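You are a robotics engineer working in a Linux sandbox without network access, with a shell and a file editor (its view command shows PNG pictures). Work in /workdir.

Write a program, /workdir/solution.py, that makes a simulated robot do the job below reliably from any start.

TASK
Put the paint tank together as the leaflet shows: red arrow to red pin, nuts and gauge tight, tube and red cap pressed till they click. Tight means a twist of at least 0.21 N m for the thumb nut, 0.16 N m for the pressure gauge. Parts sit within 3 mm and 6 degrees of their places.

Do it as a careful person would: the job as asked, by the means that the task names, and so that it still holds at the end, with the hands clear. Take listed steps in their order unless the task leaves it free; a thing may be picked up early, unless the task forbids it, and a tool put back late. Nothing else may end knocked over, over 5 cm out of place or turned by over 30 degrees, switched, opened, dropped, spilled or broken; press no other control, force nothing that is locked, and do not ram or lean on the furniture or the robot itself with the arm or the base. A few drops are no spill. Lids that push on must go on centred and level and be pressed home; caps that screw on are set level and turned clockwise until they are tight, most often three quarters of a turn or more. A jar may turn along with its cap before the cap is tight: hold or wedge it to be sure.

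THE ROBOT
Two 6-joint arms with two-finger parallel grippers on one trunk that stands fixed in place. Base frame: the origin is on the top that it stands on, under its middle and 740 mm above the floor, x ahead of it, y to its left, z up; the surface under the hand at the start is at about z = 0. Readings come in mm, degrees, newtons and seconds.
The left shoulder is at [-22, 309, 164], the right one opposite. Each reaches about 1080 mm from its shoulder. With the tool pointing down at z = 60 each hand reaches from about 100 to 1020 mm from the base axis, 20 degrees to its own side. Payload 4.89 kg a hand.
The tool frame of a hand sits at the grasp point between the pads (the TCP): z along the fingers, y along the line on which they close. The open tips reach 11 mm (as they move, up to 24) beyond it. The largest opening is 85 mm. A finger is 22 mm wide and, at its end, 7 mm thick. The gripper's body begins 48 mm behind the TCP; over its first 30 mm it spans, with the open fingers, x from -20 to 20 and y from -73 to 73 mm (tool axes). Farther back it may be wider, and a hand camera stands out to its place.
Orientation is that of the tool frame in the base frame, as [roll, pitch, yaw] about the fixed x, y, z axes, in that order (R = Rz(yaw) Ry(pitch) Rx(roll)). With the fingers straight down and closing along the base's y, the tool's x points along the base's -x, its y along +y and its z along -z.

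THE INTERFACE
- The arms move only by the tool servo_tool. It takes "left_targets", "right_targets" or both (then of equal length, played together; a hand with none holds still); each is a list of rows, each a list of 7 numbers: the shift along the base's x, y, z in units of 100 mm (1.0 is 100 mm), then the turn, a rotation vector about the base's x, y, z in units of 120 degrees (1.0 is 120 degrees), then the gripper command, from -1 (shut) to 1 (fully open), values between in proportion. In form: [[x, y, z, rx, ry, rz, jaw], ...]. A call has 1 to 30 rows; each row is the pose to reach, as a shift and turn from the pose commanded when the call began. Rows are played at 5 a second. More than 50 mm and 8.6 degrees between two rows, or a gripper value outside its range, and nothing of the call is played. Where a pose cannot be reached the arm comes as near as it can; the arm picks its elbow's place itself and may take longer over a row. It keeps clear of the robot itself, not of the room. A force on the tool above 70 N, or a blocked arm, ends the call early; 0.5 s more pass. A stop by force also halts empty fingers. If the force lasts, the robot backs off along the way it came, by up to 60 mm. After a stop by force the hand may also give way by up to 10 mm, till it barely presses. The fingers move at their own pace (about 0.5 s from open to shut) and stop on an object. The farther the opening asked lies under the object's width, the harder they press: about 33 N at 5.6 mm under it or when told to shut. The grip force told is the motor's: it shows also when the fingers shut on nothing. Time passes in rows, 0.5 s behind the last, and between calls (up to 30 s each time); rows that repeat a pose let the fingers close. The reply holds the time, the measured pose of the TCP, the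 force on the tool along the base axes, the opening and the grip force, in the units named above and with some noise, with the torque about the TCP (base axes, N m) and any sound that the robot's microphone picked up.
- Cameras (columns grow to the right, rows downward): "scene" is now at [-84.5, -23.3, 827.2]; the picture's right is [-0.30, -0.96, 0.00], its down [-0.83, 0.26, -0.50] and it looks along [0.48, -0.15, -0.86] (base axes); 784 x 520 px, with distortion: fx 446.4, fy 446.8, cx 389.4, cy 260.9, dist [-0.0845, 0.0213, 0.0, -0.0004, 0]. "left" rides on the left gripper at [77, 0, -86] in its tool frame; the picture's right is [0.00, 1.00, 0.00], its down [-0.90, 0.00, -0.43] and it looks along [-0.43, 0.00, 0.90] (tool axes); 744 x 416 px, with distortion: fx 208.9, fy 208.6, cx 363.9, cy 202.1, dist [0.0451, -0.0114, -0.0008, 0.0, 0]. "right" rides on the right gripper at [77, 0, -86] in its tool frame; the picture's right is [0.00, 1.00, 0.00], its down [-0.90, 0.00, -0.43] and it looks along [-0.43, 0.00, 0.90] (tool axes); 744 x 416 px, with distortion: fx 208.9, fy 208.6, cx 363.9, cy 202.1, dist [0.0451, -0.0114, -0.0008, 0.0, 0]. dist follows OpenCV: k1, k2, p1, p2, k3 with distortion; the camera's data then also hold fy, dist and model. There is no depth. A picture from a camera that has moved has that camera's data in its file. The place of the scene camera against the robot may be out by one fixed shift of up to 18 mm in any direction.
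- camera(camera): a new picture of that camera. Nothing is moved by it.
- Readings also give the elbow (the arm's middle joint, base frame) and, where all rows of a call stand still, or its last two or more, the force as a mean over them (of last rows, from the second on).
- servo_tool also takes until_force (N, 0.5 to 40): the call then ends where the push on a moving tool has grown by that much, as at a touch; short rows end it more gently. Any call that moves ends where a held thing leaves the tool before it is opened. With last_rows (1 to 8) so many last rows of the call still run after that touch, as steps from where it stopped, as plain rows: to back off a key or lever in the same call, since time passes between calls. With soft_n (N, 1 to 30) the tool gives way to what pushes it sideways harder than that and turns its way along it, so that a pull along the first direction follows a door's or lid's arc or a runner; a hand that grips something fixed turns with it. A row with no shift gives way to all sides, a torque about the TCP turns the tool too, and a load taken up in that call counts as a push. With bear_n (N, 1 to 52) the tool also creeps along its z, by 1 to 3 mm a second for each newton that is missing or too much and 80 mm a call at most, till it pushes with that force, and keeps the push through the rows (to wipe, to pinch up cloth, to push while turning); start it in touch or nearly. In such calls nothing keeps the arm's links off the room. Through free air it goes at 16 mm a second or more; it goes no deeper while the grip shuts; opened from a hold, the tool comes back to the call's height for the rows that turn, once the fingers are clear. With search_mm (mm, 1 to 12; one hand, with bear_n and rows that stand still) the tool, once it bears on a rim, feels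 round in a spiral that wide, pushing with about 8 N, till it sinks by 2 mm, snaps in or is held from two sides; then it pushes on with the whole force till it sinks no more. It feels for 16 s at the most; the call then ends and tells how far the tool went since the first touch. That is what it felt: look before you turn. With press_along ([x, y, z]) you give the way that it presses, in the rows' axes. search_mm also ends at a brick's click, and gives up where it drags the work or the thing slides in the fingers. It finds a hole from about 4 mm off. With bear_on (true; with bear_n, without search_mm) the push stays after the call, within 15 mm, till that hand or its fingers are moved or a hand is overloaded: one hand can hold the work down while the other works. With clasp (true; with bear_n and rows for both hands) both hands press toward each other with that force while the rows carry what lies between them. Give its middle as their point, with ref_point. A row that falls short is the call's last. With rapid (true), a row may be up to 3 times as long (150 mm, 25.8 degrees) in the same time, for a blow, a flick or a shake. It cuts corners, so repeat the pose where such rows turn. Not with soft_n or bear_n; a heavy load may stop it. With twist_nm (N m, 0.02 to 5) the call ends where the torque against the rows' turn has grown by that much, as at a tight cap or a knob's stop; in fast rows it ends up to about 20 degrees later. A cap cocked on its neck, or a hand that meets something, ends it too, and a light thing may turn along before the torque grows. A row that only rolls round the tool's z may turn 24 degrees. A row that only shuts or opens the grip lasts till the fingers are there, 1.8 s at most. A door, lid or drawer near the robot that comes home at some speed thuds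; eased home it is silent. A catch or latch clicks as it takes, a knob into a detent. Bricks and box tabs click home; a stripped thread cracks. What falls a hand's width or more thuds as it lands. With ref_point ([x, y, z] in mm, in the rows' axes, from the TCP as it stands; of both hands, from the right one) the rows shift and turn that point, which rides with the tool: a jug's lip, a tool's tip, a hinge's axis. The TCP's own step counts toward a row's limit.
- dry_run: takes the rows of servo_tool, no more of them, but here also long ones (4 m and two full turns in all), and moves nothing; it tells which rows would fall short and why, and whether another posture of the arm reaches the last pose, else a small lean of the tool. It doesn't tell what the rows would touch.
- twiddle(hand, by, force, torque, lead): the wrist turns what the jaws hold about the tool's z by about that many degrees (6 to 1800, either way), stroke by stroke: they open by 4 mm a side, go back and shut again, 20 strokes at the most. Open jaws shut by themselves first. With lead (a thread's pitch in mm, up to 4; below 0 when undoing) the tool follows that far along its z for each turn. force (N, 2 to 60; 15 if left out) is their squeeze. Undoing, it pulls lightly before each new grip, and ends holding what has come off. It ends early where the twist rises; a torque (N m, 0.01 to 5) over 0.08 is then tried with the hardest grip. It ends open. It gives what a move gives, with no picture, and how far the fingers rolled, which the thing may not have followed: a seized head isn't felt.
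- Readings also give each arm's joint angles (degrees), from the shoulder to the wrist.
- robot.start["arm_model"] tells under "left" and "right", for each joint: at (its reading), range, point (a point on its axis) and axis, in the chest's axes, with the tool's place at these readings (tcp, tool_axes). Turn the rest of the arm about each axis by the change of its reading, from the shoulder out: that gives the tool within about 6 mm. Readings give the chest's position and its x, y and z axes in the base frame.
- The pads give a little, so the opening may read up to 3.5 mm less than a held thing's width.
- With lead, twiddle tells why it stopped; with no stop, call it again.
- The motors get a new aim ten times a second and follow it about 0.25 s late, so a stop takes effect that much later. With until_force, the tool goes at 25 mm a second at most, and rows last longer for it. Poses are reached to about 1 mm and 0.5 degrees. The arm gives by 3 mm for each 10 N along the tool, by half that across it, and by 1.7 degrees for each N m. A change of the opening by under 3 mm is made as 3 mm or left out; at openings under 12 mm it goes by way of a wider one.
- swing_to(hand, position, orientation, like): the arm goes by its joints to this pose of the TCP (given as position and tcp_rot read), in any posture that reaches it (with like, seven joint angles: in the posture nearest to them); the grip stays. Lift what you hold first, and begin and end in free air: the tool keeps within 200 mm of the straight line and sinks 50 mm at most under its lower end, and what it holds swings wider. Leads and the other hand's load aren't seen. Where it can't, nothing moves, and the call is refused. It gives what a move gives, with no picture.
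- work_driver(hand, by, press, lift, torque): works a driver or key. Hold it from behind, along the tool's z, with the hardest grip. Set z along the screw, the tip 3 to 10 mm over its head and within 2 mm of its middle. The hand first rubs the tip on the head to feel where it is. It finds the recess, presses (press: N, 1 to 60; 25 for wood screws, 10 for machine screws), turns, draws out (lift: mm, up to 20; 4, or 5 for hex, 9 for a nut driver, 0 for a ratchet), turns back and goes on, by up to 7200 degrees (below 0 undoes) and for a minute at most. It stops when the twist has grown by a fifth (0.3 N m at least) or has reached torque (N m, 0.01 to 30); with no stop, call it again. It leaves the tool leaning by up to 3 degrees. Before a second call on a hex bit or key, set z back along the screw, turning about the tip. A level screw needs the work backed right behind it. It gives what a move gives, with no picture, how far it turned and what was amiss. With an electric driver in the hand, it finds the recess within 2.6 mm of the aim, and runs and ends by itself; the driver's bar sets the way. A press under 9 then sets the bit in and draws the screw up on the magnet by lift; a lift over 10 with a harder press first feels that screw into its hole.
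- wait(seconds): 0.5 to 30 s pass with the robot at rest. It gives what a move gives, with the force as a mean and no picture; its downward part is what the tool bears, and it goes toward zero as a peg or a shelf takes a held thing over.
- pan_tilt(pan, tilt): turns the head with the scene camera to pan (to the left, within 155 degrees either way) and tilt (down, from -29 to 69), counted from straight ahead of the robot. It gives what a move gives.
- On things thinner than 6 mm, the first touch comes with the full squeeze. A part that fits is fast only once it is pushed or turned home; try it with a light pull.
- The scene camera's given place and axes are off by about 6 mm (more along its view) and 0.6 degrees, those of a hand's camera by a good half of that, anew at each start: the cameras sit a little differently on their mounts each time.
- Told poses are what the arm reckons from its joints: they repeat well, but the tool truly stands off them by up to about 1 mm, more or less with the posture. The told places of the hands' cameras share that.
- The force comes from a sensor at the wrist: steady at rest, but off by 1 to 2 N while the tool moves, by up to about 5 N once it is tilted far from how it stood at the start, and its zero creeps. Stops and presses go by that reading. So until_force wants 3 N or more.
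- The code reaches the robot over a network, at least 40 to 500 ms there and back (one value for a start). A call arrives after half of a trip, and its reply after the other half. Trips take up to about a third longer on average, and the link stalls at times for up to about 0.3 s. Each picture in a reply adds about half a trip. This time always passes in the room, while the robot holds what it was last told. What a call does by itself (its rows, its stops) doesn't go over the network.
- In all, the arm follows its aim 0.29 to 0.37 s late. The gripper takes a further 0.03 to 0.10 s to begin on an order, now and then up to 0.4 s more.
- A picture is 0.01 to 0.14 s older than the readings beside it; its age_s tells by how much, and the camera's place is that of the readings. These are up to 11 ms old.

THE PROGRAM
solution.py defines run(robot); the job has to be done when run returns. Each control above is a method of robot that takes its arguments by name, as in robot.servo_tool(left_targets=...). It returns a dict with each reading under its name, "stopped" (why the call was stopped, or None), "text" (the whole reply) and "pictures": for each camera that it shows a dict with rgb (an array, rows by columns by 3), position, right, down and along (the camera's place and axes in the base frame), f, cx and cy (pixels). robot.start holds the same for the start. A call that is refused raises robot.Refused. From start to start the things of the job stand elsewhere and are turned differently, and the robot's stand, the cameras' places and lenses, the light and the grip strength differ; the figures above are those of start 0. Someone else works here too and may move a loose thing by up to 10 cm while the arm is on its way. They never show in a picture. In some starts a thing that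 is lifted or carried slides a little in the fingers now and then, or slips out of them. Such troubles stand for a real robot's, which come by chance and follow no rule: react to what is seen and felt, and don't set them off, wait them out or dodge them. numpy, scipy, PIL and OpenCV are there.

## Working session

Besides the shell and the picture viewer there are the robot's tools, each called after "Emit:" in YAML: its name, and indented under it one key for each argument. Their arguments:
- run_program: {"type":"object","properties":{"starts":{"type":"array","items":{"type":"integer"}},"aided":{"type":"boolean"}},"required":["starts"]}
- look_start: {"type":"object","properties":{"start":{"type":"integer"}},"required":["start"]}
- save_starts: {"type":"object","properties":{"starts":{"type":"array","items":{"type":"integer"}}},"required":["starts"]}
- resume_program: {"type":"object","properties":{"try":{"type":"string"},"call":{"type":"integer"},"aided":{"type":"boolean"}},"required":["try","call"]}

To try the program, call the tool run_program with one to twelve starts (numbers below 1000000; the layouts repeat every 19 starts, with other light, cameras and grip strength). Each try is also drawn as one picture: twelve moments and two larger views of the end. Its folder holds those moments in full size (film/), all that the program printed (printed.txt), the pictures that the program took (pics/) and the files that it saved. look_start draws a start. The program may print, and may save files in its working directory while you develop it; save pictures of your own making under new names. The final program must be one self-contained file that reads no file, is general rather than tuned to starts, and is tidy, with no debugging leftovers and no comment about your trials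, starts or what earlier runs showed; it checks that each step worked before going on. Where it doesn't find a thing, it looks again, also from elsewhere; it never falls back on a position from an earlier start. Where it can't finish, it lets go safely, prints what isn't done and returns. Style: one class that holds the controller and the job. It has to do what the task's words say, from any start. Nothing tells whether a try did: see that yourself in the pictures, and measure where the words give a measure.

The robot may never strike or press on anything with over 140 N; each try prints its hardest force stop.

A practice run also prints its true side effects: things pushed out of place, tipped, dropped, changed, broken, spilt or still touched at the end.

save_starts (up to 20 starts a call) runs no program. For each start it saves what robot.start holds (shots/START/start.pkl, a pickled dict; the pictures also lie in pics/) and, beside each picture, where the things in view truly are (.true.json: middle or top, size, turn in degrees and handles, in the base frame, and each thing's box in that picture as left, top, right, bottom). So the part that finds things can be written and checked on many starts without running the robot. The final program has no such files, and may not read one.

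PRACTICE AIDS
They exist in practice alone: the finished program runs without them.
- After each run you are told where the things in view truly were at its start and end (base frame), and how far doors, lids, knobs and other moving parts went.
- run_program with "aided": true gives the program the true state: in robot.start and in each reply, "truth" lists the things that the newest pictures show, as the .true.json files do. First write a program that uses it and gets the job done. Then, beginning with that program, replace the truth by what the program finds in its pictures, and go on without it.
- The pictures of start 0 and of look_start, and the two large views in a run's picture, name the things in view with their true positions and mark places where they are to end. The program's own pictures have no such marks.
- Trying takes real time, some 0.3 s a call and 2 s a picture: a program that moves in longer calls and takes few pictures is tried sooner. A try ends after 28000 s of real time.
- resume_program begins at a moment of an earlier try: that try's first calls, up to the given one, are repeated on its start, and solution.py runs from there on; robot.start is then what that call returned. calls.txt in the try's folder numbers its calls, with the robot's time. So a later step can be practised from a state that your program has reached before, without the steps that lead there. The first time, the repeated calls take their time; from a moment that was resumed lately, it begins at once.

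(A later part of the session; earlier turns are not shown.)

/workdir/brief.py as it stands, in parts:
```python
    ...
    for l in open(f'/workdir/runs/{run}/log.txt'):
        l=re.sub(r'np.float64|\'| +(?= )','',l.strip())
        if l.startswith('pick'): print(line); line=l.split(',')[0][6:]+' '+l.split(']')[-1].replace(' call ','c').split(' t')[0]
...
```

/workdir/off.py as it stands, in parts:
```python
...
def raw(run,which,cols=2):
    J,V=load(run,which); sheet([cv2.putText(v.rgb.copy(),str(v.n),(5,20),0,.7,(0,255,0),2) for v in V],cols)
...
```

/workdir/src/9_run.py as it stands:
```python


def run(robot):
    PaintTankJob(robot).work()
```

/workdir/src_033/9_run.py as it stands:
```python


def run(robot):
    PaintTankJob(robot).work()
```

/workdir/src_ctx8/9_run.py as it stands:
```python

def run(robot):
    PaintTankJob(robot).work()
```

```bash
cd /workdir; sed -n '33,52p' runs/037_start70/log.txt | cut -c1-250 | sed 's/np.float64//g'; grep -E "tank at|hold lean" runs/037_start72/log.txt | cut -c1-120; python - <<'E'
from off import *
raw('runs/037_start70',[20,21,22,23,24,26],2)
E
```

```text
   inspect [ 326.6 -345.4   11.6  180.1    0.1   -0. ] off [-0.2 -0.3]
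pick ['gasket', (0, 0)] call 55 t 105
   tank at [ 326.7 -345.1    0. ] 180.1
      view 17 call 59 ['pick', 'grasp'] [('asket', [287.0, -530.0], 0.0, -95.0, 0), (' tank', [328.0, -345.0], 0.0, -90.0, 0)]
   locate gasket True [ 285.6 -529.7    0. ] 0.0
      view 18 call 64 ['install', 'pick'] [('asket', [286.0, -531.0], 0.0, -94.0, 0), (' tank', [328.0, -345.0], 0.0, -90.0, 0)]
   regard [ 285.6 -529.7    0. ] -> [-0.3 -1.2  0.4  0.  -0.   0.2]
      view 19 call 67 ['install', 'pick'] [('asket', [286.0, -530.0], 47.0, -94.0, 0), (' tank', [328.0, -345.0], 0.0, -90.0, 0)]
   regard [ 284.8 -530.4   46.9] -> [ 0.3  0.1  0.4  0.   0.1 -0.1]
   hold lean -0 w 10.1 [ -42.4  -19.9  149.2  129.4   90.4 -162.5]
      call 68 servo_tool 130.4 [446.2, -296.9, 248.4] F [-0.4, 0.4, -0.6] w 0.0 ['stopped in row 18 (right hand): the held thing left the tool']
   !! sight_tank Setback('the gasket has left the fingers')
   !! bring Setback('the gasket has left the fingers')
recover [1] call 68 t 130
      view 20 call 74 ['looks', 'look_from'] [('asket', [403.0, -255.0], 20.0, 165.0, 41), (' tank', [328.0, -345.0], 0.0, -90.0, 0)]
      view 21 call 77 ['looks', 'look_from'] [('asket', [403.0, -255.0], 20.0, 165.0, 41), (' tank', [328.0, -345.0], 0.0, -90.0, 0)]
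      view 22 call 80 ['looks', 'look_from'] [('asket', [403.0, -255.0], 20.0, 165.0, 41), (' tank', [328.0, -345.0], 0.0, -90.0, 0)]
      view 23 call 83 ['looks', 'look_from'] [('asket', [403.0, -255.0], 20.0, 165.0, 41), (' tank', [328.0, -345.0], 0.0, -90.0, 0)]
      view 24 call 88 ['looks', 'look_from'] [('asket', [403.0, -255.0], 20.0, 165.0, 41), (' tank', [328.0, -345.0], 0.0, -90.0, 0)]
      view 25 call 91 ['looks', 'look_from'] [('asket', [403.0, -255.0], 20.0, 165.0, 41), (' tank', [328.0, -345.0], 0.0, -90.0, 0)]
   tank at [ 327.4 -445.2    0. ] 179.8
   tank at [ 327.4 -445.3    0. ] 179.9
   hold lean -0 w 5.3 [-33.7  -8.7 126.6 119.1  92.7 -21.8]
   tank at [ 327.3 -444.9    0. ] 179.9
   hold lean -25 w 9.9 [-61.1 -22.5 150.2 116.3 112.1 -61.3]
   tank at [ 327.2 -445.1    0. ] 179.9
   hold lean -1 w 24.0 [ 13.7  -3.8 136.2 132.4  89.8 107.6]
   tank at [ 327.5 -445.9    0. ] 179.3
   hold lean -15 w 27.9 [ 33.5 -27.2 149.  106.5  91.7  -5.3]
   tank at [ 327.5 -445.6    0. ] 179.4
   hold lean -25 w 27.5 [ 17.3 -25.  148.3 101.  102.2 -27.6]
   tank at [ 327.2 -445.7    0. ] -180.7
   hold lean 10 w 27.5 [-25.9   3.8 127.4 122.1  94.  155.5]
   tank at [ 329.4 -445.4    0. ] -180.4
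   hold lean -60 w 27.5 [-64.4  14.1 130.7  85.2  96.3  -3.6]
   tank at [ 329.  -444.8    0. ] -180.5
   hold lean -25 w 41.6 [ -57.2    2.6  134.   156.1  105.8 -142. ]
   tank at [ 328.7 -445.4    0. ] 179.4
   hold lean 5 w 17.6 [-58.2   5.3 108.5 117.7  92.9  41.7]
   tank at [ 329.  -445.3    0. ] 179.5
   hold lean 9 w 27.9 [-43.8  27.8  99.6 135.9  94.6  28. ]
```

View /workdir/pics/a.png

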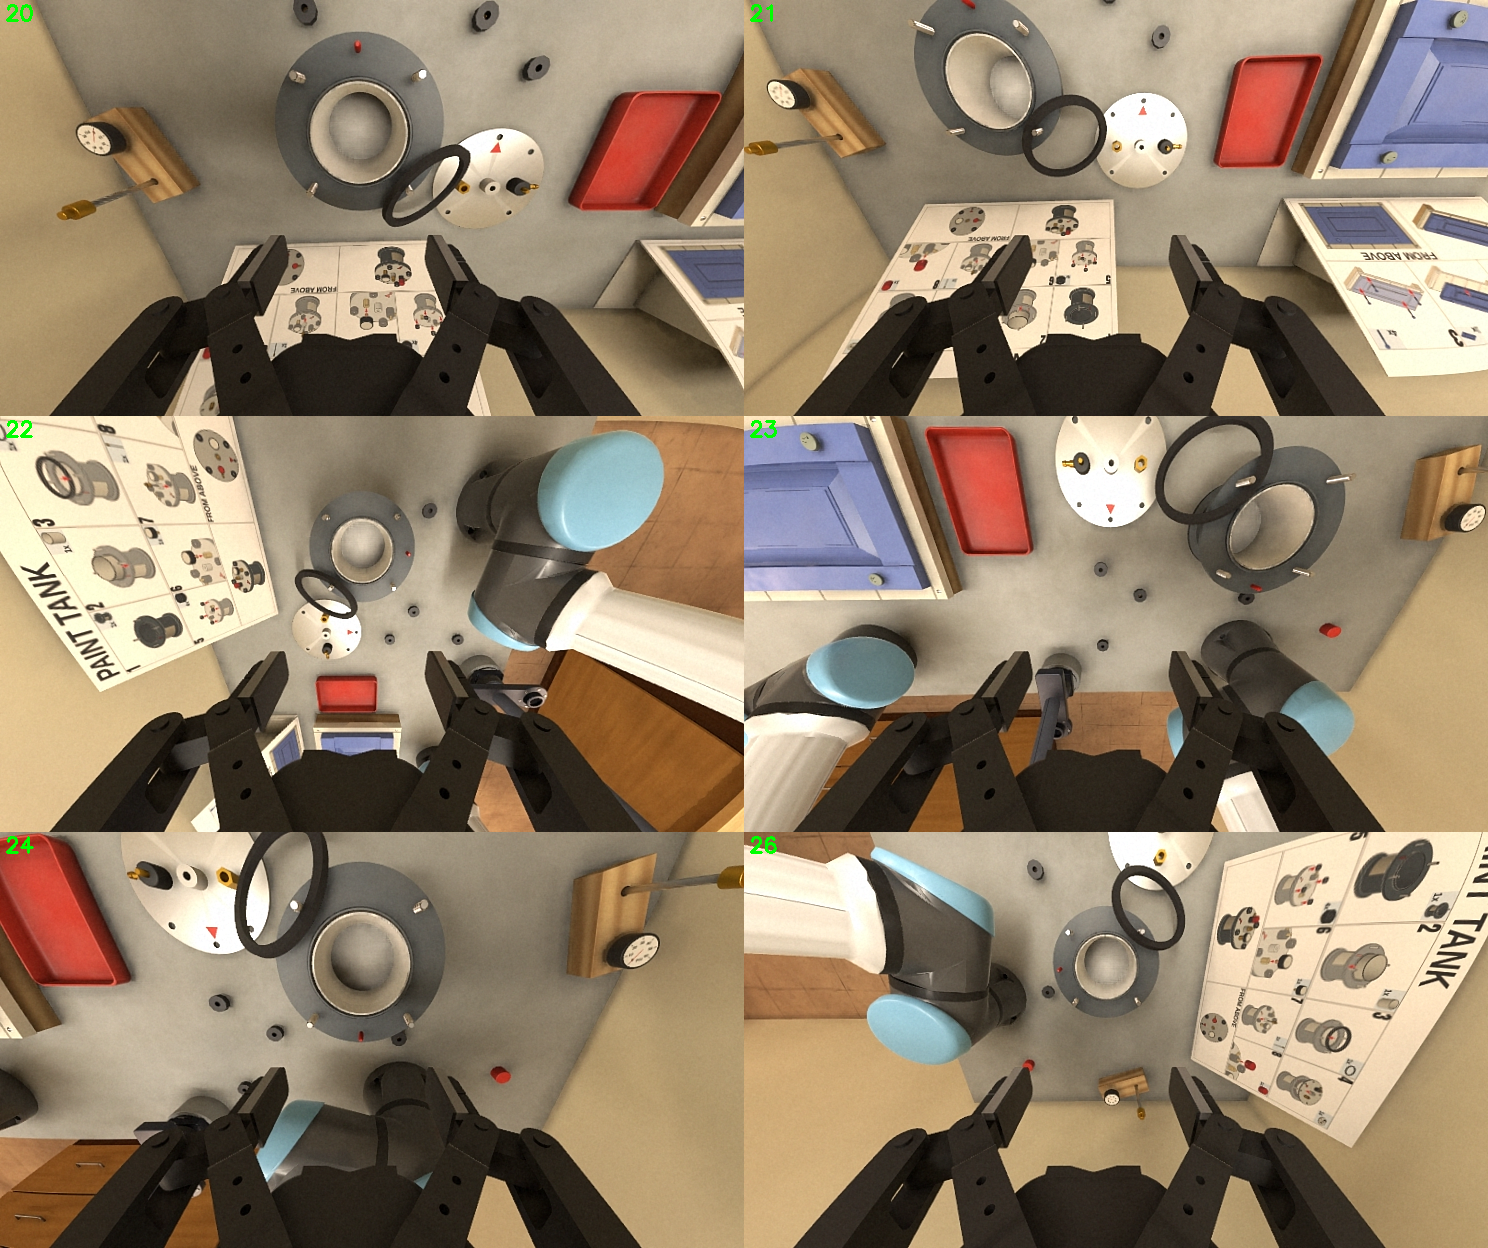

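```bash
cd /workdir && ls && wc -l src/*.py && cat mk.sh
```

```text
__pycache__
all.txt
brief.py
core.py
dev.py
devlog.py
ed.py
fake.py
final_033.py
fit0.py
lg.sh
lib.py
mk.sh
mont.py
off.py
pics
pp.py
runs
shots
smoke.py
solution.py
src
src_033
src_ctx4
src_ctx6
src_ctx7
src_ctx8
src_old
start0
t_arm.py
t_bias.py
t_bind.py
t_bundle.py
t_c10.py
t_c8.py
t_c9.py
t_cal.py
t_dims.py
t_dims2.py
t_fall.py
t_gas.py
t_grasp.py
t_hard.py
t_holds.py
t_leaf.py
t_left.py
t_liner.py
t_prof.py
t_room.py
t_scan.py
t_seek.py
t_self.py
t_self2.py
t_self3.py
t_slide.py
t_tip.py
t_tipped.py
t_tube.py
tail_dev.py
tail_drop.py
tail_fall.py
tail_probe.py
tail_quick.py
tail_survey.py
tail_x.py
tankmoves.py
tl.py
tr.py
  268 src/0_head.py
  316 src/1_motion.py
   78 src/2_view.py
  157 src/3_match.py
  293 src/4_survey.py
  303 src/5_handle.py
  180 src/6_job.py
    4 src/9_run.py
 1599 total
#!/bin/bash
# builds core.py (importable) and solution.py; an optional dev tail replaces the entry point
cd /workdir; cat src/[0-8]_*.py > core.py
if [ -n "$1" ]; then cat core.py $1 > solution.py; else cat core.py src/9_run.py > solution.py; fi
python3 -m py_compile solution.py
```

```bash
cd /workdir && cat src/0_head.py src/1_*.py
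```

```text
"""Puts the paint tank together: liner, gasket, cover, four nuts, gauge, tube, red cap.

Lengths are in mm, angles in degrees and forces in N. A pose is a point and a rotation
matrix in the base frame.
"""

from collections import namedtuple
from types import SimpleNamespace

import cv2
import numpy as np
from scipy.ndimage import map_coordinates, maximum_filter
from scipy.optimize import least_squares
from scipy.signal import fftconvolve
from scipy.spatial.transform import Rotation

HANDS = ("left", "right")
UP = np.array([0.0, 0.0, 1.0])
LEVEL = np.zeros(2)

# The arm: link lengths, sideways offsets, and the joint ranges less a reserve.
UPPER_ARM, FOREARM, WRIST, HAND = 425.0, 392.0, 100.0, 242.0
SHOULDER_OFFSET, ELBOW_OFFSET, WRIST_OFFSET = 138.0, 7.0, 134.0
JOINT_LOW = np.array([-165.0, -90.0, 14.0, -60.0, 15.0, -168.0])
JOINT_HIGH = np.array([165.0, 107.0, 160.0, 268.0, 165.0, 168.0])
# How far the robot itself keeps the hand from each of the arm's first links.
OWN_RESERVE = (38, 17, 24, 4, 8)
OPEN = 85.0
HOVER, SEAT_HOVER = 48.0, 25.0
# The further room that a path leaves round things; where there is less, the arm goes slowly.
BERTH = 20.0

# The tank and its cover. Heights are those of the assembled tank.
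FLANGE_RADIUS, FLANGE_Z = 92.0, 112.0
BORE_RADIUS, COLLAR_Z = 54.5, 118.0
BOLT_CIRCLE, STUD_Z, PIN_Z = 79.0, 141.0, 132.0
STUD_ANGLES = (45.0, 225.0, 135.0, 315.0)
COVER_Z = 120.0
PLATE, BOSS, PORT, STEM = 5.0, 26.0, 28.0, 40.0
FITTING_CIRCLE, ARROW_CIRCLE = 47.1, 60.5
BLOCK_PITCH, ROD_RADIUS = 70.0, 3.5
LEAFLET_WIDTH, LEAFLET_DEPTH, LEAFLET_HEIGHT, BACK_WALL = 420.0, 184.0, 265.0, 185.0

# What shows of a thing: circles and, where a foot is given, outlines of upright cylinders.
# The sign is 1 where the channel is higher outside, -1 where inside, 0 where it may be either.
Ring = namedtuple("Ring", "radius top sign channel foot out angle sides",
                  defaults=(0, "light", None, 0.0, 0.0, 0))
RINGS = {
    "tank": [Ring(FLANGE_RADIUS, FLANGE_Z), Ring(BORE_RADIUS + 1, COLLAR_Z)],
    "liner": [Ring(53.7, 102, -1), Ring(50.9, 102, 1)],
    "gasket": [Ring(70, 8, 1, foot=0), Ring(58, 0, -1, foot=8)],
    "cover": [Ring(FLANGE_RADIUS, PLATE, -1)],
    "nut": [Ring(13.7, 16, 1, foot=5), Ring(4.3, 16, 1)],
    "gauge": [Ring(18.1, 37.3, -1), Ring(21, 37.3, 1, foot=20)],
    "tube": [Ring(9, 136, -1, "warm", 122)],
    "cap": [Ring(14, 20, -1, "red", 0)],
}
# The same in more detail, for measuring. Angles count from the pin or the arrow.
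DETAILS = {
    **RINGS,
    "tank": [Ring(FLANGE_RADIUS, FLANGE_Z), Ring(BORE_RADIUS, COLLAR_Z, 1),
             Ring(2.5, PIN_Z, -1, "red", FLANGE_Z, BOLT_CIRCLE)],
    "cover": [Ring(FLANGE_RADIUS, PLATE), Ring(4, BOSS, 1), Ring(12.2, BOSS),
              Ring(5.2, PLATE + 0.5, -1, "red", out=ARROW_CIRCLE, sides=3),
              Ring(5, PORT, 1, out=FITTING_CIRCLE, angle=90),
              Ring(12.5, BOSS, 1, foot=PLATE + 0.5, out=FITTING_CIRCLE, angle=-90),
              *[Ring(4.1, PLATE, 1, out=BOLT_CIRCLE, angle=a) for a in (0, *STUD_ANGLES)]],
}
# The radii and heights at which the red pin and the red arrow show.
MARKS = {"tank": (BOLT_CIRCLE, np.linspace(FLANGE_Z, PIN_Z, 6)),
         "cover": (ARROW_CIRCLE + np.linspace(-5, 5, 5), PLATE)}
# For a part that has fallen: what shows of it from any side, the blob that it makes from afar,
# the score that this needs, and the tilts at which the part may come to rest.
Fallen = namedtuple("Fallen", "rings blob least tilts")
FALLEN = {
    "liner": Fallen(DETAILS["liner"], RINGS["liner"], 0.2, (0, 12)),
    "gasket": Fallen(DETAILS["gasket"], RINGS["gasket"], 0.35, (0, 12)),
    "cover": Fallen(DETAILS["cover"], RINGS["cover"], 0.35, (0, 12)),
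    "nut": Fallen([*RINGS["nut"], Ring(7, 5, -1, "warm", 0)], [Ring(12, 12, -1, "dark")], 0.5,
                  (0, 37, 90, 180)),
    "gauge": Fallen([*RINGS["gauge"], Ring(4.5, 14, -1, "warm", 0)], [Ring(19, 20, -1, "dark")],
                    0.45, (0, 49, 90, 180)),
    "tube": Fallen([Ring(9, 140, -1, "warm", 122), Ring(ROD_RADIUS, 120, foot=0)],
                   [Ring(9, 9, -1, "warm")], 0.5, (88,)),
    "cap": Fallen([*RINGS["cap"], Ring(4, 0, 1)], [Ring(13, 14, -1, "red")], 0.55, (0, 90, 180)),
}
# The score that a sighting needs, and the height at which a thing's foot waits.
LEAST_SCORE = {"tank": 0.62, "liner": 0.34, "gasket": 0.7, "cover": 0.72, "nut": 0.8,
               "gauge": 0.5, "tube": 0.8, "cap": 0.8}
REST = {"gauge": 30.0, "tube": 4.0}
# The room that things take, as upright cylinders: way out, angle, radius, foot, top.
BULK = {
    "tank": [(0, 0, 76, 0, 12), (0, 0, 58, 0, COLLAR_Z), (0, 0, FLANGE_RADIUS, 102, FLANGE_Z),
             (BOLT_CIRCLE, 0, 4, FLANGE_Z, PIN_Z),
             *[(BOLT_CIRCLE, a, 4, FLANGE_Z, STUD_Z) for a in STUD_ANGLES]],
    "liner": [(0, 0, 54, 0, 102)],
    "gasket": [(0, 0, 70, 0, 8)],
    "cover": [(0, 0, FLANGE_RADIUS, 0, PLATE), (0, 0, 12, 0, BOSS),
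              (FITTING_CIRCLE, 90, 9, 0, PORT), (FITTING_CIRCLE, -90, 14, 0, 30),
              (FITTING_CIRCLE, -90, 5, 0, STEM), (69, -90, 8, 0, 24)],
    "nut": [(0, 0, 7, 0, 5), (0, 0, 14, 5, 16)],
    "gauge": [(0, 0, 4, 0, 20), (0, 0, 21, 20, 37)],
    "tube": [(0, 0, 4, 0, 120), (0, 0, 9, 120, 146)],
    "cap": [(0, 0, 14, 0, 20)],
    "block": [*[(out, 0, 28, 0, 40) for out in (-37, -18, 0, 18, 37)],
              *[(58, angle, 11, 0, 40) for angle in (18, -18, 162, -162)]],
}
# Where the pads hold a part (above its foot, out from its axis, beyond the TCP), the opening
# on the way to it, the width that the fingers then read, and how far the tool may lean.
Grip = namedtuple("Grip", "height out depth opening width lean")
GRIPS = {
    "liner": Grip(95, 51.8, 18, 26, 5, 0),
    "gasket": Grip(4, 64, 22, 30, 11.6, 70),
    "cover": Grip(16, 0, 16.5, 44, 24, 10),
    "nut": Grip(10, 0, 17.5, 44, 27.6, 70),
    "gauge": Grip(28, 0, 13, 53, 41.6, 60),
    "tube": Grip(130, 0, 13, 36, 18, 60),
    "cap": Grip(12, 0, 17, 44, 28, 70),
}
# Heights of a part's foot on the tank: where it would meet a rim if it missed, under which it is
# surely in, how far it is lowered, where it then rests, and where it is once it is home.
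Seat = namedtuple("Seat", "rim entered lowest rest home")
SEATS = {
    "liner": Seat(STUD_Z, 100, 20, 12.5, 12.5),
    "gasket": Seat(STUD_Z, 122, 113, FLANGE_Z, FLANGE_Z),
    "cover": Seat(STUD_Z, 126, 115, COVER_Z, COVER_Z),
    "nut": Seat(STUD_Z, 137, 129, 133, 125.5),
    "gauge": Seat(COVER_Z + PORT, 145.5, 139, 143, 138.5),
    "tube": Seat(COVER_Z + BOSS, 120, 32, 26, 24.5),
    "cap": Seat(COVER_Z + STEM, 155, 146, 149.5, 148),
}
WIDE, SMALL = ("liner", "gasket", "cover"), ("nut", "gauge", "cap")
# How far each value of a part's pose may be off what is expected, in the fingers or in its seat.
PLAY = {"liner": (2, 2, 3, 0, 2, 2), "gasket": (7, 7, 4, 0, 4, 4), "cover": (2, 2, 3, 2, 2, 2)}
# How far the liner swings toward the fingers as they open.
LINER_SWING = 1.5
# How far from the liner's axis the shut fingertips meet its wall.
LINER_WALL = 47.4
# The leaflet's steps: a part, the radius and angle of its spot on the tank, and what is done to
# it there. One tight nut alone would lever the cover up, so all four are run down first.
Step = namedtuple("Step", "kind spot finish")
STEPS = [*[Step(kind, (0, 0), "settle") for kind in WIDE],
         *[Step("nut", (BOLT_CIRCLE, angle), "run_down") for angle in STUD_ANGLES],
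         *[Step("nut", (BOLT_CIRCLE, angle), "tighten") for angle in STUD_ANGLES[::-1]],
         Step("gauge", (FITTING_CIRCLE, 90), "tighten"), Step("tube", (0, 0), "press"),
         Step("cap", (FITTING_CIRCLE, -90), "press")]
# The pitch of a part's thread, and the twist in N m that it is turned to.
THREADS = {"nut": (1.25, 0.3), "gauge": (1.5, 0.22)}
# How far the tank may be slid from where it stood, to make room for the arm.
TANK_SLIDE = 36.0
# The merit under which a hold would take the robot into something.
NO_ROOM = -45
ATTEMPTS = 9


def spin(axis, degrees):
    """The rotation matrix of a turn about one of the base's axes."""
    return Rotation.from_euler(axis, degrees, degrees=True).as_matrix()


def tool_axes(yaw, lean=0.0):
    """Fingers down, camera behind them as seen along yaw, fingers leaning that way by lean."""
    return spin("z", yaw) @ spin("y", -lean) @ np.diag([-1.0, 1.0, -1.0])


def turn_between(first, second):
    """The rotation vector that takes one orientation to another."""
    return Rotation.from_matrix(second @ np.swapaxes(first, -1, -2)).as_rotvec(degrees=True)


def polar(radius, degrees, z=0.0):
    """Points given by radius, angle and height."""
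    a = np.radians(degrees)
    return np.stack(np.broadcast_arrays(radius * np.cos(a), radius * np.sin(a), z), -1)


def bearing(vector):
    """The direction of a vector as seen from above."""
    return float(np.degrees(np.arctan2(vector[1], vector[0])))


def apart(a, b):
    """The distance between two points as seen from above."""
    return float(np.hypot(a[0] - b[0], a[1] - b[1]))


def wrap(degrees):
    """The same angle between -180 and 180."""
    return (degrees + 180.0) % 360.0 - 180.0


def tip_reach(opening):
    """How far the fingertips stand beyond the TCP at an opening."""
    return float(np.interp(opening, [0, 28, 50, 70, OPEN], [24.3, 24.2, 21.4, 16.5, 11.0]))


def stance(pose):
    """The axes of a thing whose pose is x, y, z, yaw and a tilt about x and y."""
    return Rotation.from_rotvec([*pose[4:6], 0], degrees=True).as_matrix() @ spin("z", pose[3])


def tilt_of(axis):
    """The tilt about x and y that takes the upright to a direction."""
    return polar(np.degrees(np.arctan2(np.hypot(*axis[:2]), axis[2])), bearing(axis) + 90)[:2]


def on_side(pose):
    """Whether a part with a pose lies on its side."""
    return 25 < np.hypot(*pose[4:]) < 150


def tool_pose(hold, place, yaw, tilt=LEVEL):
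    """The pose of the tool that has a hold on a part which stands at a place."""
    turn = stance([*place, yaw, *tilt])
    return place + turn @ hold[0], turn @ hold[1]


class Thing:
    """A thing with the middle of its foot at a place; once fitted it has a spot on the tank."""

    def __init__(self, kind, place, yaw=0.0, tilt=LEVEL, spot=None):
        self.kind, self.spot = kind, spot
        self.place, self.yaw, self.tilt = np.array(place, float), yaw, tilt
        self.bulk, self.rings = BULK.get(kind, ()), DETAILS.get(kind)

    @property
    def pose(self):
        return np.r_[self.place, self.yaw, self.tilt]

    @pose.setter
    def pose(self, pose):
        self.place, self.yaw, self.tilt = np.array(pose[:3]), pose[3], np.array(pose[4:])

    @property
    def tipped(self):
        """The angle by which it has tipped over; 0 if it stands or merely leans."""
        angle = np.hypot(*self.tilt)
        return angle * (angle > 25)

    @property
    def ground(self):
        """The point under a part's grip on the surface that bears it."""
        grip = self.place + GRIPS[self.kind].height * stance(self.pose)[:, 2]
        return np.r_[grip[:2], self.columns()[:, 3].min()]

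    def columns(self):
        """Upright cylinders that hold the thing as it lies: x, y, radius, foot, top."""
        axes, rows = stance(self.pose), []
        cos, sin = abs(axes[2, 2]), np.hypot(*axes[:2, 2])
        for out, angle, radius, foot, top in self.bulk:
            count = 1 + int((top - foot) * sin / 12)
            half = (top - foot) / count / 2
            rise = half * cos + radius * sin
            middles = polar(out, angle, foot + half * np.arange(1, 2 * count, 2))
            rows += [(x, y, radius + half * sin, z - rise, z + rise)
                     for x, y, z in self.place + middles @ axes.T]
        return np.array(rows)


def lying(kind, ground, tilt, yaw=0.0):
    """The pose of a part that rests with a tilt on a surface, its grip over a point of that."""
    return np.r_[ground - Thing(kind, (0, 0, 0), tilt=tilt).ground, yaw, tilt]


class Setback(Exception):
    """A step did not work out; it may at another attempt."""


class PaintTankJob:
    """The controller for both arms and the job that it does."""

    def __init__(self, robot):
        self.robot = robot
        self.reply = robot.start
        chest = np.array(robot.start["chest position"], float)
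        self.base = {h: chest + robot.start["arm_model"][h]["point"][0] for h in HANDS}
        self.mount = {h: np.zeros(6) for h in HANDS}
        self.hand = "right"
        self.opening = OPEN
        self.clear_z, self.way_out = 0.0, UP
        self.heading, self.shunned = tool_axes(0), []
        self.held = self.hold = self.source = self.clearing = None
        self.snapped = False
        self.things = []
        self.tank = self.tank_home = self.leaflet = self.wall = None
        self.block = Thing("block", (0, 0, 0))
        self.chance = np.random.default_rng(0)
        self.steps = list(STEPS)

    # ------------------------------------------------------------------ readings and moves

    def call(self, control, **arguments):
        try:
            self.reply = getattr(self.robot, control)(**arguments)
        except self.robot.Refused as reason:
            raise Setback(f"the robot refused: {reason}") from reason
        self.snapped |= any(line.startswith("heard") and ("snap" in line or "click" in line)
                            for line in self.reply["text"].splitlines())

    def reading(self, name, hand=None):
        return np.array(self.reply[f"{hand or self.hand}_{name}"], float)

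    def pose(self, hand=None):
        axes = Rotation.from_euler("xyz", self.reading("tcp_rot", hand), degrees=True).as_matrix()
        return self.reading("position", hand), axes

    def posture(self, hand=None):
        return np.delete(self.reading("joint angles", hand), 2)

    def width(self, hand=None):
        return float(self.reading("grip_width", hand))

    def play(self, shifts, turns, **options):
        """Plays rows of shifts and turns in one call; true if the call ran to its end."""
        jaw = np.full((len(shifts), 1), 2 * self.opening / OPEN - 1)
        rows = np.hstack([np.asarray(shifts) / 100.0, np.asarray(turns) / 120.0, jaw])
        self.call("servo_tool", **{f"{self.hand}_targets": rows.tolist()}, **options)
        if self.held and not self.grips(self.held):
            kind, self.held = self.held.kind, None
            raise Setback(f"the {kind} has left the fingers")
        return not self.reply["stopped"]

    def grips(self, item):
        """Whether the fingers stand as wide as they do on a part."""
        width = GRIPS[item.kind].width
        return abs(self.width() - width) < min(4, 0.6 * width)

    def shift(self, by, turn=(0, 0, 0), step=30.0, **options):
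        """Moves the tool along a straight line; true if nothing stopped it."""
        count = max(1, int(np.ceil(max(np.linalg.norm(by) / step, np.linalg.norm(turn) / 8))))
        for first in range(0, count, 30):
            share = np.arange(1, min(30, count - first) + 1)[:, None] / count
            if not self.play(share * by, share * turn, **options):
                return False
        return True

    def move(self, point, axes, **options):
        """Moves the tool straight to a pose; true if nothing stopped it."""
        here, now = self.pose()
        return self.shift(point - here, turn_between(now, axes), **options)

    def set_fingers(self, opening):
        self.opening = float(opening)
        self.shift(np.zeros(3))

    def travel(self, point, axes):
        """Takes the tool to a pose on a path that keeps the arm and its load clear."""
        self.heading = axes
        path = self.plan_path(self.solve(point[None], axes[None])[0])
        points, frames = self.skeleton(path)[1:]
        strides = np.where(self.clearance(path[::5], berth=BERTH) > 0, 46, 22)
        self.clear_z, self.way_out, kept = 0.0, UP, [0]
        for i in range(1, len(points) - 1):
            if (np.linalg.norm(points[i + 1] - points[kept[-1]]) > strides[i // 5]
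                    or np.linalg.norm(turn_between(frames[kept[-1]], frames[i + 1])) > 8):
                kept.append(i)
        kept.append(len(points) - 1)
        for first in range(0, len(kept) - 1, 21):
            start, rows = kept[first], kept[first + 1:first + 22]
            turns = turn_between(frames[start], frames[rows])
            if not self.play(points[rows] - points[start], turns):
                raise Setback(f"the arm was stopped: {self.reply['stopped']}")
        here, now = self.pose()
        if np.linalg.norm(here - point) > 8 or np.linalg.norm(turn_between(now, axes)) > 4:
            raise Setback("the arm fell short of its pose")
        self.clear_z = point[2]

    def rise(self):
        """Draws the tool straight back to the height at which it last arrived."""
        height = max(self.clear_z - self.pose()[0][2], 0)
        self.shift(self.way_out / self.way_out[2] * height, step=12)

    # ------------------------------------------------------------------ the arm's geometry

    def solve(self, points, axes):
        """The joint angles for tool poses; NaN where a pose is out of reach."""
        mirror = np.array([1.0, -1.0 if self.hand == "left" else 1.0, 1.0])
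        x, z = axes[:, :, 0] * mirror, axes[:, :, 2] * mirror
        wrist = (points - self.base[self.hand]) * mirror - HAND * z
        with np.errstate(invalid="ignore"):
            swing = (np.arctan2(wrist[:, 1], wrist[:, 0])
                     - np.arcsin(WRIST_OFFSET / np.hypot(wrist[:, 0], wrist[:, 1])))
            out, side = polar(1, np.degrees(swing)), polar(1, np.degrees(swing) + 90)
            dip = np.arctan2(-(z * out).sum(1), -z[:, 2])
            reach = (wrist * out).sum(1) - WRIST * np.cos(dip)
            rise = wrist[:, 2] + WRIST * np.sin(dip)
            elbow = np.arccos((reach ** 2 + rise ** 2 - UPPER_ARM ** 2 - FOREARM ** 2)
                              / (2 * UPPER_ARM * FOREARM))
            shoulder = np.arctan2(reach, rise) - np.arctan2(
                FOREARM * np.sin(elbow), UPPER_ARM + FOREARM * np.cos(elbow))
            back = np.sin(dip)[:, None] * UP - np.cos(dip)[:, None] * out
            roll = np.arctan2((np.cross(back, x) * z).sum(1), (back * x).sum(1))
            joints = np.degrees(np.stack([swing, shoulder, elbow, shoulder + elbow - dip,
                                          np.arccos((z * side).sum(1)), roll], 1))
            joints[~((joints >= JOINT_LOW) & (joints <= JOINT_HIGH)).all(1)] = np.nan
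        return joints

    def skeleton(self, joints, hand=None):
        """For postures: the corners of the arm from its foot outward, then the tool poses."""
        hand = hand or self.hand
        swing, shoulder, elbow, bend, tilt, roll = np.radians(joints).T[:, :, None]
        out, side = polar(1, joints[:, 0]), polar(1, joints[:, 0] + 90)
        dip = shoulder + elbow - bend
        upper = UPPER_ARM * (np.sin(shoulder) * out + np.cos(shoulder) * UP)
        fore = FOREARM * (np.sin(shoulder + elbow) * out + np.cos(shoulder + elbow) * UP)
        link = np.cos(dip) * out - np.sin(dip) * UP
        z = np.cos(tilt) * side - np.sin(tilt) * (np.cos(dip) * UP + np.sin(dip) * out)
        x = -np.cos(roll) * link - np.sin(roll) * np.cross(z, link)
        wrist = upper + fore + WRIST_OFFSET * side
        corners = np.stack([
            0 * out - 110 * UP, 0 * out, (SHOULDER_OFFSET + 10) * side,
            (SHOULDER_OFFSET + 10) * side + upper, ELBOW_OFFSET * side + upper,
            ELBOW_OFFSET * side + upper + fore, wrist, wrist + WRIST * link,
            wrist + WRIST * link + 100 * z, wrist + WRIST * link + HAND * z], 1)
        mirror = np.array([1.0, -1.0 if hand == "left" else 1.0, 1.0])
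        corners, x, z = corners * mirror + self.base[hand], x * mirror, z * mirror
        return corners[:, :-1], corners[:, -1], np.stack([x, np.cross(z, x), z], 2)

    @staticmethod
    def arm_balls(corners):
        """Balls that fill the links and the motors at their roots: centres, radii and links."""
        links = ((66, 66, 2), (62, 62, 2), (56, 62, 8), (60, 60, 3), (46, 62, 8), (56, 56, 3),
                 (50, 56, 3), (48, 56, 3))
        centres, radii, owners = [], [], []
        for i, (radius, motor, count) in enumerate(links):
            for share in np.arange(count) / (count - (i == len(links) - 1)):
                centres.append(corners[:, i] + share * (corners[:, i + 1] - corners[:, i]))
                radii.append(max(radius, motor - 50 * share))
                owners.append(i)
        return np.stack(centres, 1), np.array(radii, float), np.array(owners)

    @staticmethod
    def tool_balls(opening):
        """Balls that fill the gripper and its camera, as x, y, z, radius in the tool frame."""
        tip, half = tip_reach(opening), opening / 2
        balls = [(0, 0, -112, 44), (0, 0, -84, 42), (50, 0, -116, 22), (82, 0, -97, 32)]
        for s in (-1, 1):
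            balls += [(x, s * (half + 4), tip - z, 6) for x in (-6, 6) for z in (6, 17)]
            balls += [(0, s * (half + 7), tip - 30, 13), (0, s * (half + 12), tip - 46, 17),
                      (0, s * (34 + 0.26 * opening), -44, 20), (0, s * 48, -72, 24)]
        return np.array(balls, float)

    def load_balls(self):
        """Small balls on the outside of the held part, in the tool frame."""
        points = np.vstack([
            polar(out, angle) + polar(radius, np.linspace(0, 360, 4 + int(radius / 3))[1:], z)
            for out, angle, radius, foot, top in self.held.bulk
            for z in np.linspace(foot, top, 2 + int((top - foot) / 25))])
        return np.c_[(points - self.hold[0]) @ self.hold[1], np.full(len(points), 2.0)]

    def obstacles(self, ignore):
        """The things on the table as upright cylinders: x, y, radius, foot, top."""
        return np.vstack([(0, 0, 60, 0, 200),
                          *[item.columns() for item in self.things if item is not ignore]])

    def clearance(self, joints, opening=None, ignore=None, berth=0.0):
        """For postures: the room left round the arm, the gripper and a load, less reserves."""
        room = np.full(len(joints), -999.0)
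        valid = ~np.isnan(joints).any(1)
        if valid.any():
            room[valid] = self.gaps(joints[valid], opening, ignore, berth).min(1)
        return room

    def gaps(self, joints, opening=None, ignore=None, berth=0.0):
        """The same for each of the balls that move."""
        corners, points, frames = self.skeleton(joints)
        arm, arm_radii, owners = self.arm_balls(corners)
        if self.hand == "right":
            # The shoulder stands out sideways, and on its way it may have had to pass the tank.
            nearest = np.maximum(joints[:, 0] + 90, bearing(self.tank.place - corners[0, 1]))
            arm[:, np.argmax(owners == 2)] = corners[:, 1] + polar(SHOULDER_OFFSET + 21, nearest)
        tool = self.tool_balls(max(self.width(), self.opening) if opening is None else opening)
        finger = tool[:, 3] < 10
        if self.held and ignore is not self.held:
            tool = np.vstack([tool, self.load_balls()])
            finger = np.r_[finger, np.zeros(len(tool) - len(finger), bool)]
        held = points[:, None] + np.einsum("nij,kj->nki", frames, tool[:, :3])
        moving = owners >= 2
        centres = np.concatenate([arm[:, moving], held], 1)
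        radii = np.r_[arm_radii[moving] + 12, tool[:, 3] + np.where(tool[:, 3] > 15, 4, 1.5)]
        x, y, z = centres.transpose(2, 0, 1)
        gaps = [np.where(np.r_[np.zeros(moving.sum(), bool), finger], 99.0, z)]
        if self.wall is not None:
            gaps.append(y - self.wall)
        if self.leaflet is not None:
            gaps.append(self.leaflet_gap(centres))
        for cx, cy, radius, foot, top in self.obstacles(ignore):
            gaps.append(self.box_gap(np.hypot(x - cx, y - cy) - radius,
                                     np.maximum(foot - z, z - top)) - berth)
        gaps.append(np.hypot(x + 0.08 * z, y) - 45)
        gaps = np.min(gaps, 0) - radii
        gaps[gaps[:, 0] < 0, 0] *= 10

        other = HANDS[1 - HANDS.index(self.hand)]
        far_corners, far_point, far_frame = self.skeleton(self.posture(other)[None], other)
        far, far_radii, _ = self.arm_balls(far_corners)
        far_tool = self.tool_balls(OPEN)
        far = np.vstack([far[0], far_point + far_tool[:, :3] @ far_frame[0].T])
        for centre, radius in zip(far, np.r_[far_radii, far_tool[:, 3]]):
            gaps = np.minimum(gaps, np.linalg.norm(centres - centre, axis=2) - radii - radius - 15)
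        outer = np.r_[owners[moving] >= 6, np.ones(len(tool), bool)]
        gripper = np.r_[np.zeros(moving.sum(), bool), np.ones(len(tool), bool)]
        camera = np.r_[np.zeros(moving.sum()), tool[:, 0] > 40]
        for i in np.flatnonzero(owners <= 4):
            reserve = np.maximum(OWN_RESERVE[owners[i]] - 19 * camera, 4)
            gap = np.linalg.norm(centres - arm[:, i, None], axis=2) - radii - reserve
            mine = gripper if owners[i] == 4 else outer
            gaps[:, mine] = np.minimum(gaps, gap - arm_radii[i])[:, mine]
        return gaps

    @staticmethod
    def box_gap(a, b):
        """The distance from a body that is bounded by two faces at right angles."""
        return np.hypot(np.maximum(a, 0), np.maximum(b, 0)) + np.minimum(np.maximum(a, b), 0)

    def leaflet_gap(self, points):
        """The distance from the leaflet's stand and from the wall behind it."""
        local = (points - self.leaflet.place) @ spin("z", self.leaflet.yaw)
        depth, across, height = np.moveaxis(local, -1, 0)
        slope = np.arctan2(LEAFLET_HEIGHT, LEAFLET_DEPTH)
        face = np.maximum(height * np.cos(slope) - depth * np.sin(slope), height - LEAFLET_HEIGHT)
        stand = self.box_gap(face, np.abs(across) - LEAFLET_WIDTH / 2) - 5
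        return np.minimum(stand, self.leaflet.place[0] + BACK_WALL - points[..., 0])

    def plan_path(self, goal):
        """Postures from the present one to a goal: straight, by higher poses, or roundabout."""
        if np.isnan(goal).any():
            raise Setback("a pose is out of the arm's reach")
        ends = np.array([self.posture(), goal])
        at_ends = {berth: self.gaps(ends, berth=berth) for berth in (0.0, BERTH)}
        _, points, frames = self.skeleton(ends)

        def line(stops, step):
            return np.vstack([np.linspace(a, b, int(np.abs(b - a).max() / step) + 2)
                              for a, b in zip(stops, stops[1:])])

        def clear(stops, berth=0.0):
            path = line(stops, 2.0)
            away = np.linalg.norm(self.skeleton(path)[1][:, None] - points, axis=2)
            # Near its ends a path may be as tight as they are.
            floor = np.minimum(at_ends[berth], at_ends[berth].min(1, keepdims=True).clip(-berth, 8))
            needed = floor - 0.5 + (0.06 + 0.01 * berth) * np.maximum(away - 15, 0)[:, :, None]
            enough = self.gaps(path, berth=berth) >= np.minimum(needed.min(1), 8.0)
            return path, np.logical_and.accumulate(enough.all(1))

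        def length(stops):
            return (np.abs(np.diff(stops, axis=0) * [2, 2, 2, 1, 1, 1]).max(1) + 3).sum()

        def ways_out(end):
            ways = [UP * h for h in (40, 90, 150, 220)]
            ways += [UP * h - frames[end][:, 2] * d for d, h in ((70, 0), (70, 70), (150, 60))]
            found = self.solve(points[end] + np.array(ways), np.array([frames[end]] * len(ways)))
            return [[ends[end]]] + [[ends[end], q] for q in found if not np.isnan(q).any()
                                    and clear([ends[end], q])[1].all()]

        def grow(tree, target):
            route = min(tree, key=lambda stops: length([stops[-1], target]))
            path, free = clear([route[-1], target])
            if free[1]:
                tree.append(route + [path[free][-1]])
            return free.all()

        def shortened(stops):
            if len(stops) < 3:
                return stops
            farthest = max(i for i in range(1, len(stops))
                           if i == 1 or clear([stops[0], stops[i]])[1].all())
            return [stops[0], *shortened(stops[farthest:])]

        trees = ways_out(0), ways_out(1)
        routes = sorted((a + b[::-1] for a in trees[0] for b in trees[1]), key=length)
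        for berths in ((BERTH, 0.0), (0.0,)):
            for stops in routes:
                if all(clear(stops, berth)[1].all() for berth in berths):
                    return line(stops, 0.4)
        for turn in range(800):
            stray = self.chance.normal(0, (20, 20, 25, 8, 8, 30))
            stray[3] += stray[1] + stray[2]
            target = ends[0] + self.chance.uniform() * (goal - ends[0]) + stray
            grow(trees[turn % 2], np.clip(target, JOINT_LOW, JOINT_HIGH))
            if grow(trees[1 - turn % 2], trees[turn % 2][-1][-1]):
                return line(shortened(trees[0][-1] + trees[1][-1][::-1]), 0.4)
        raise Setback("no clear path for the arm")
```

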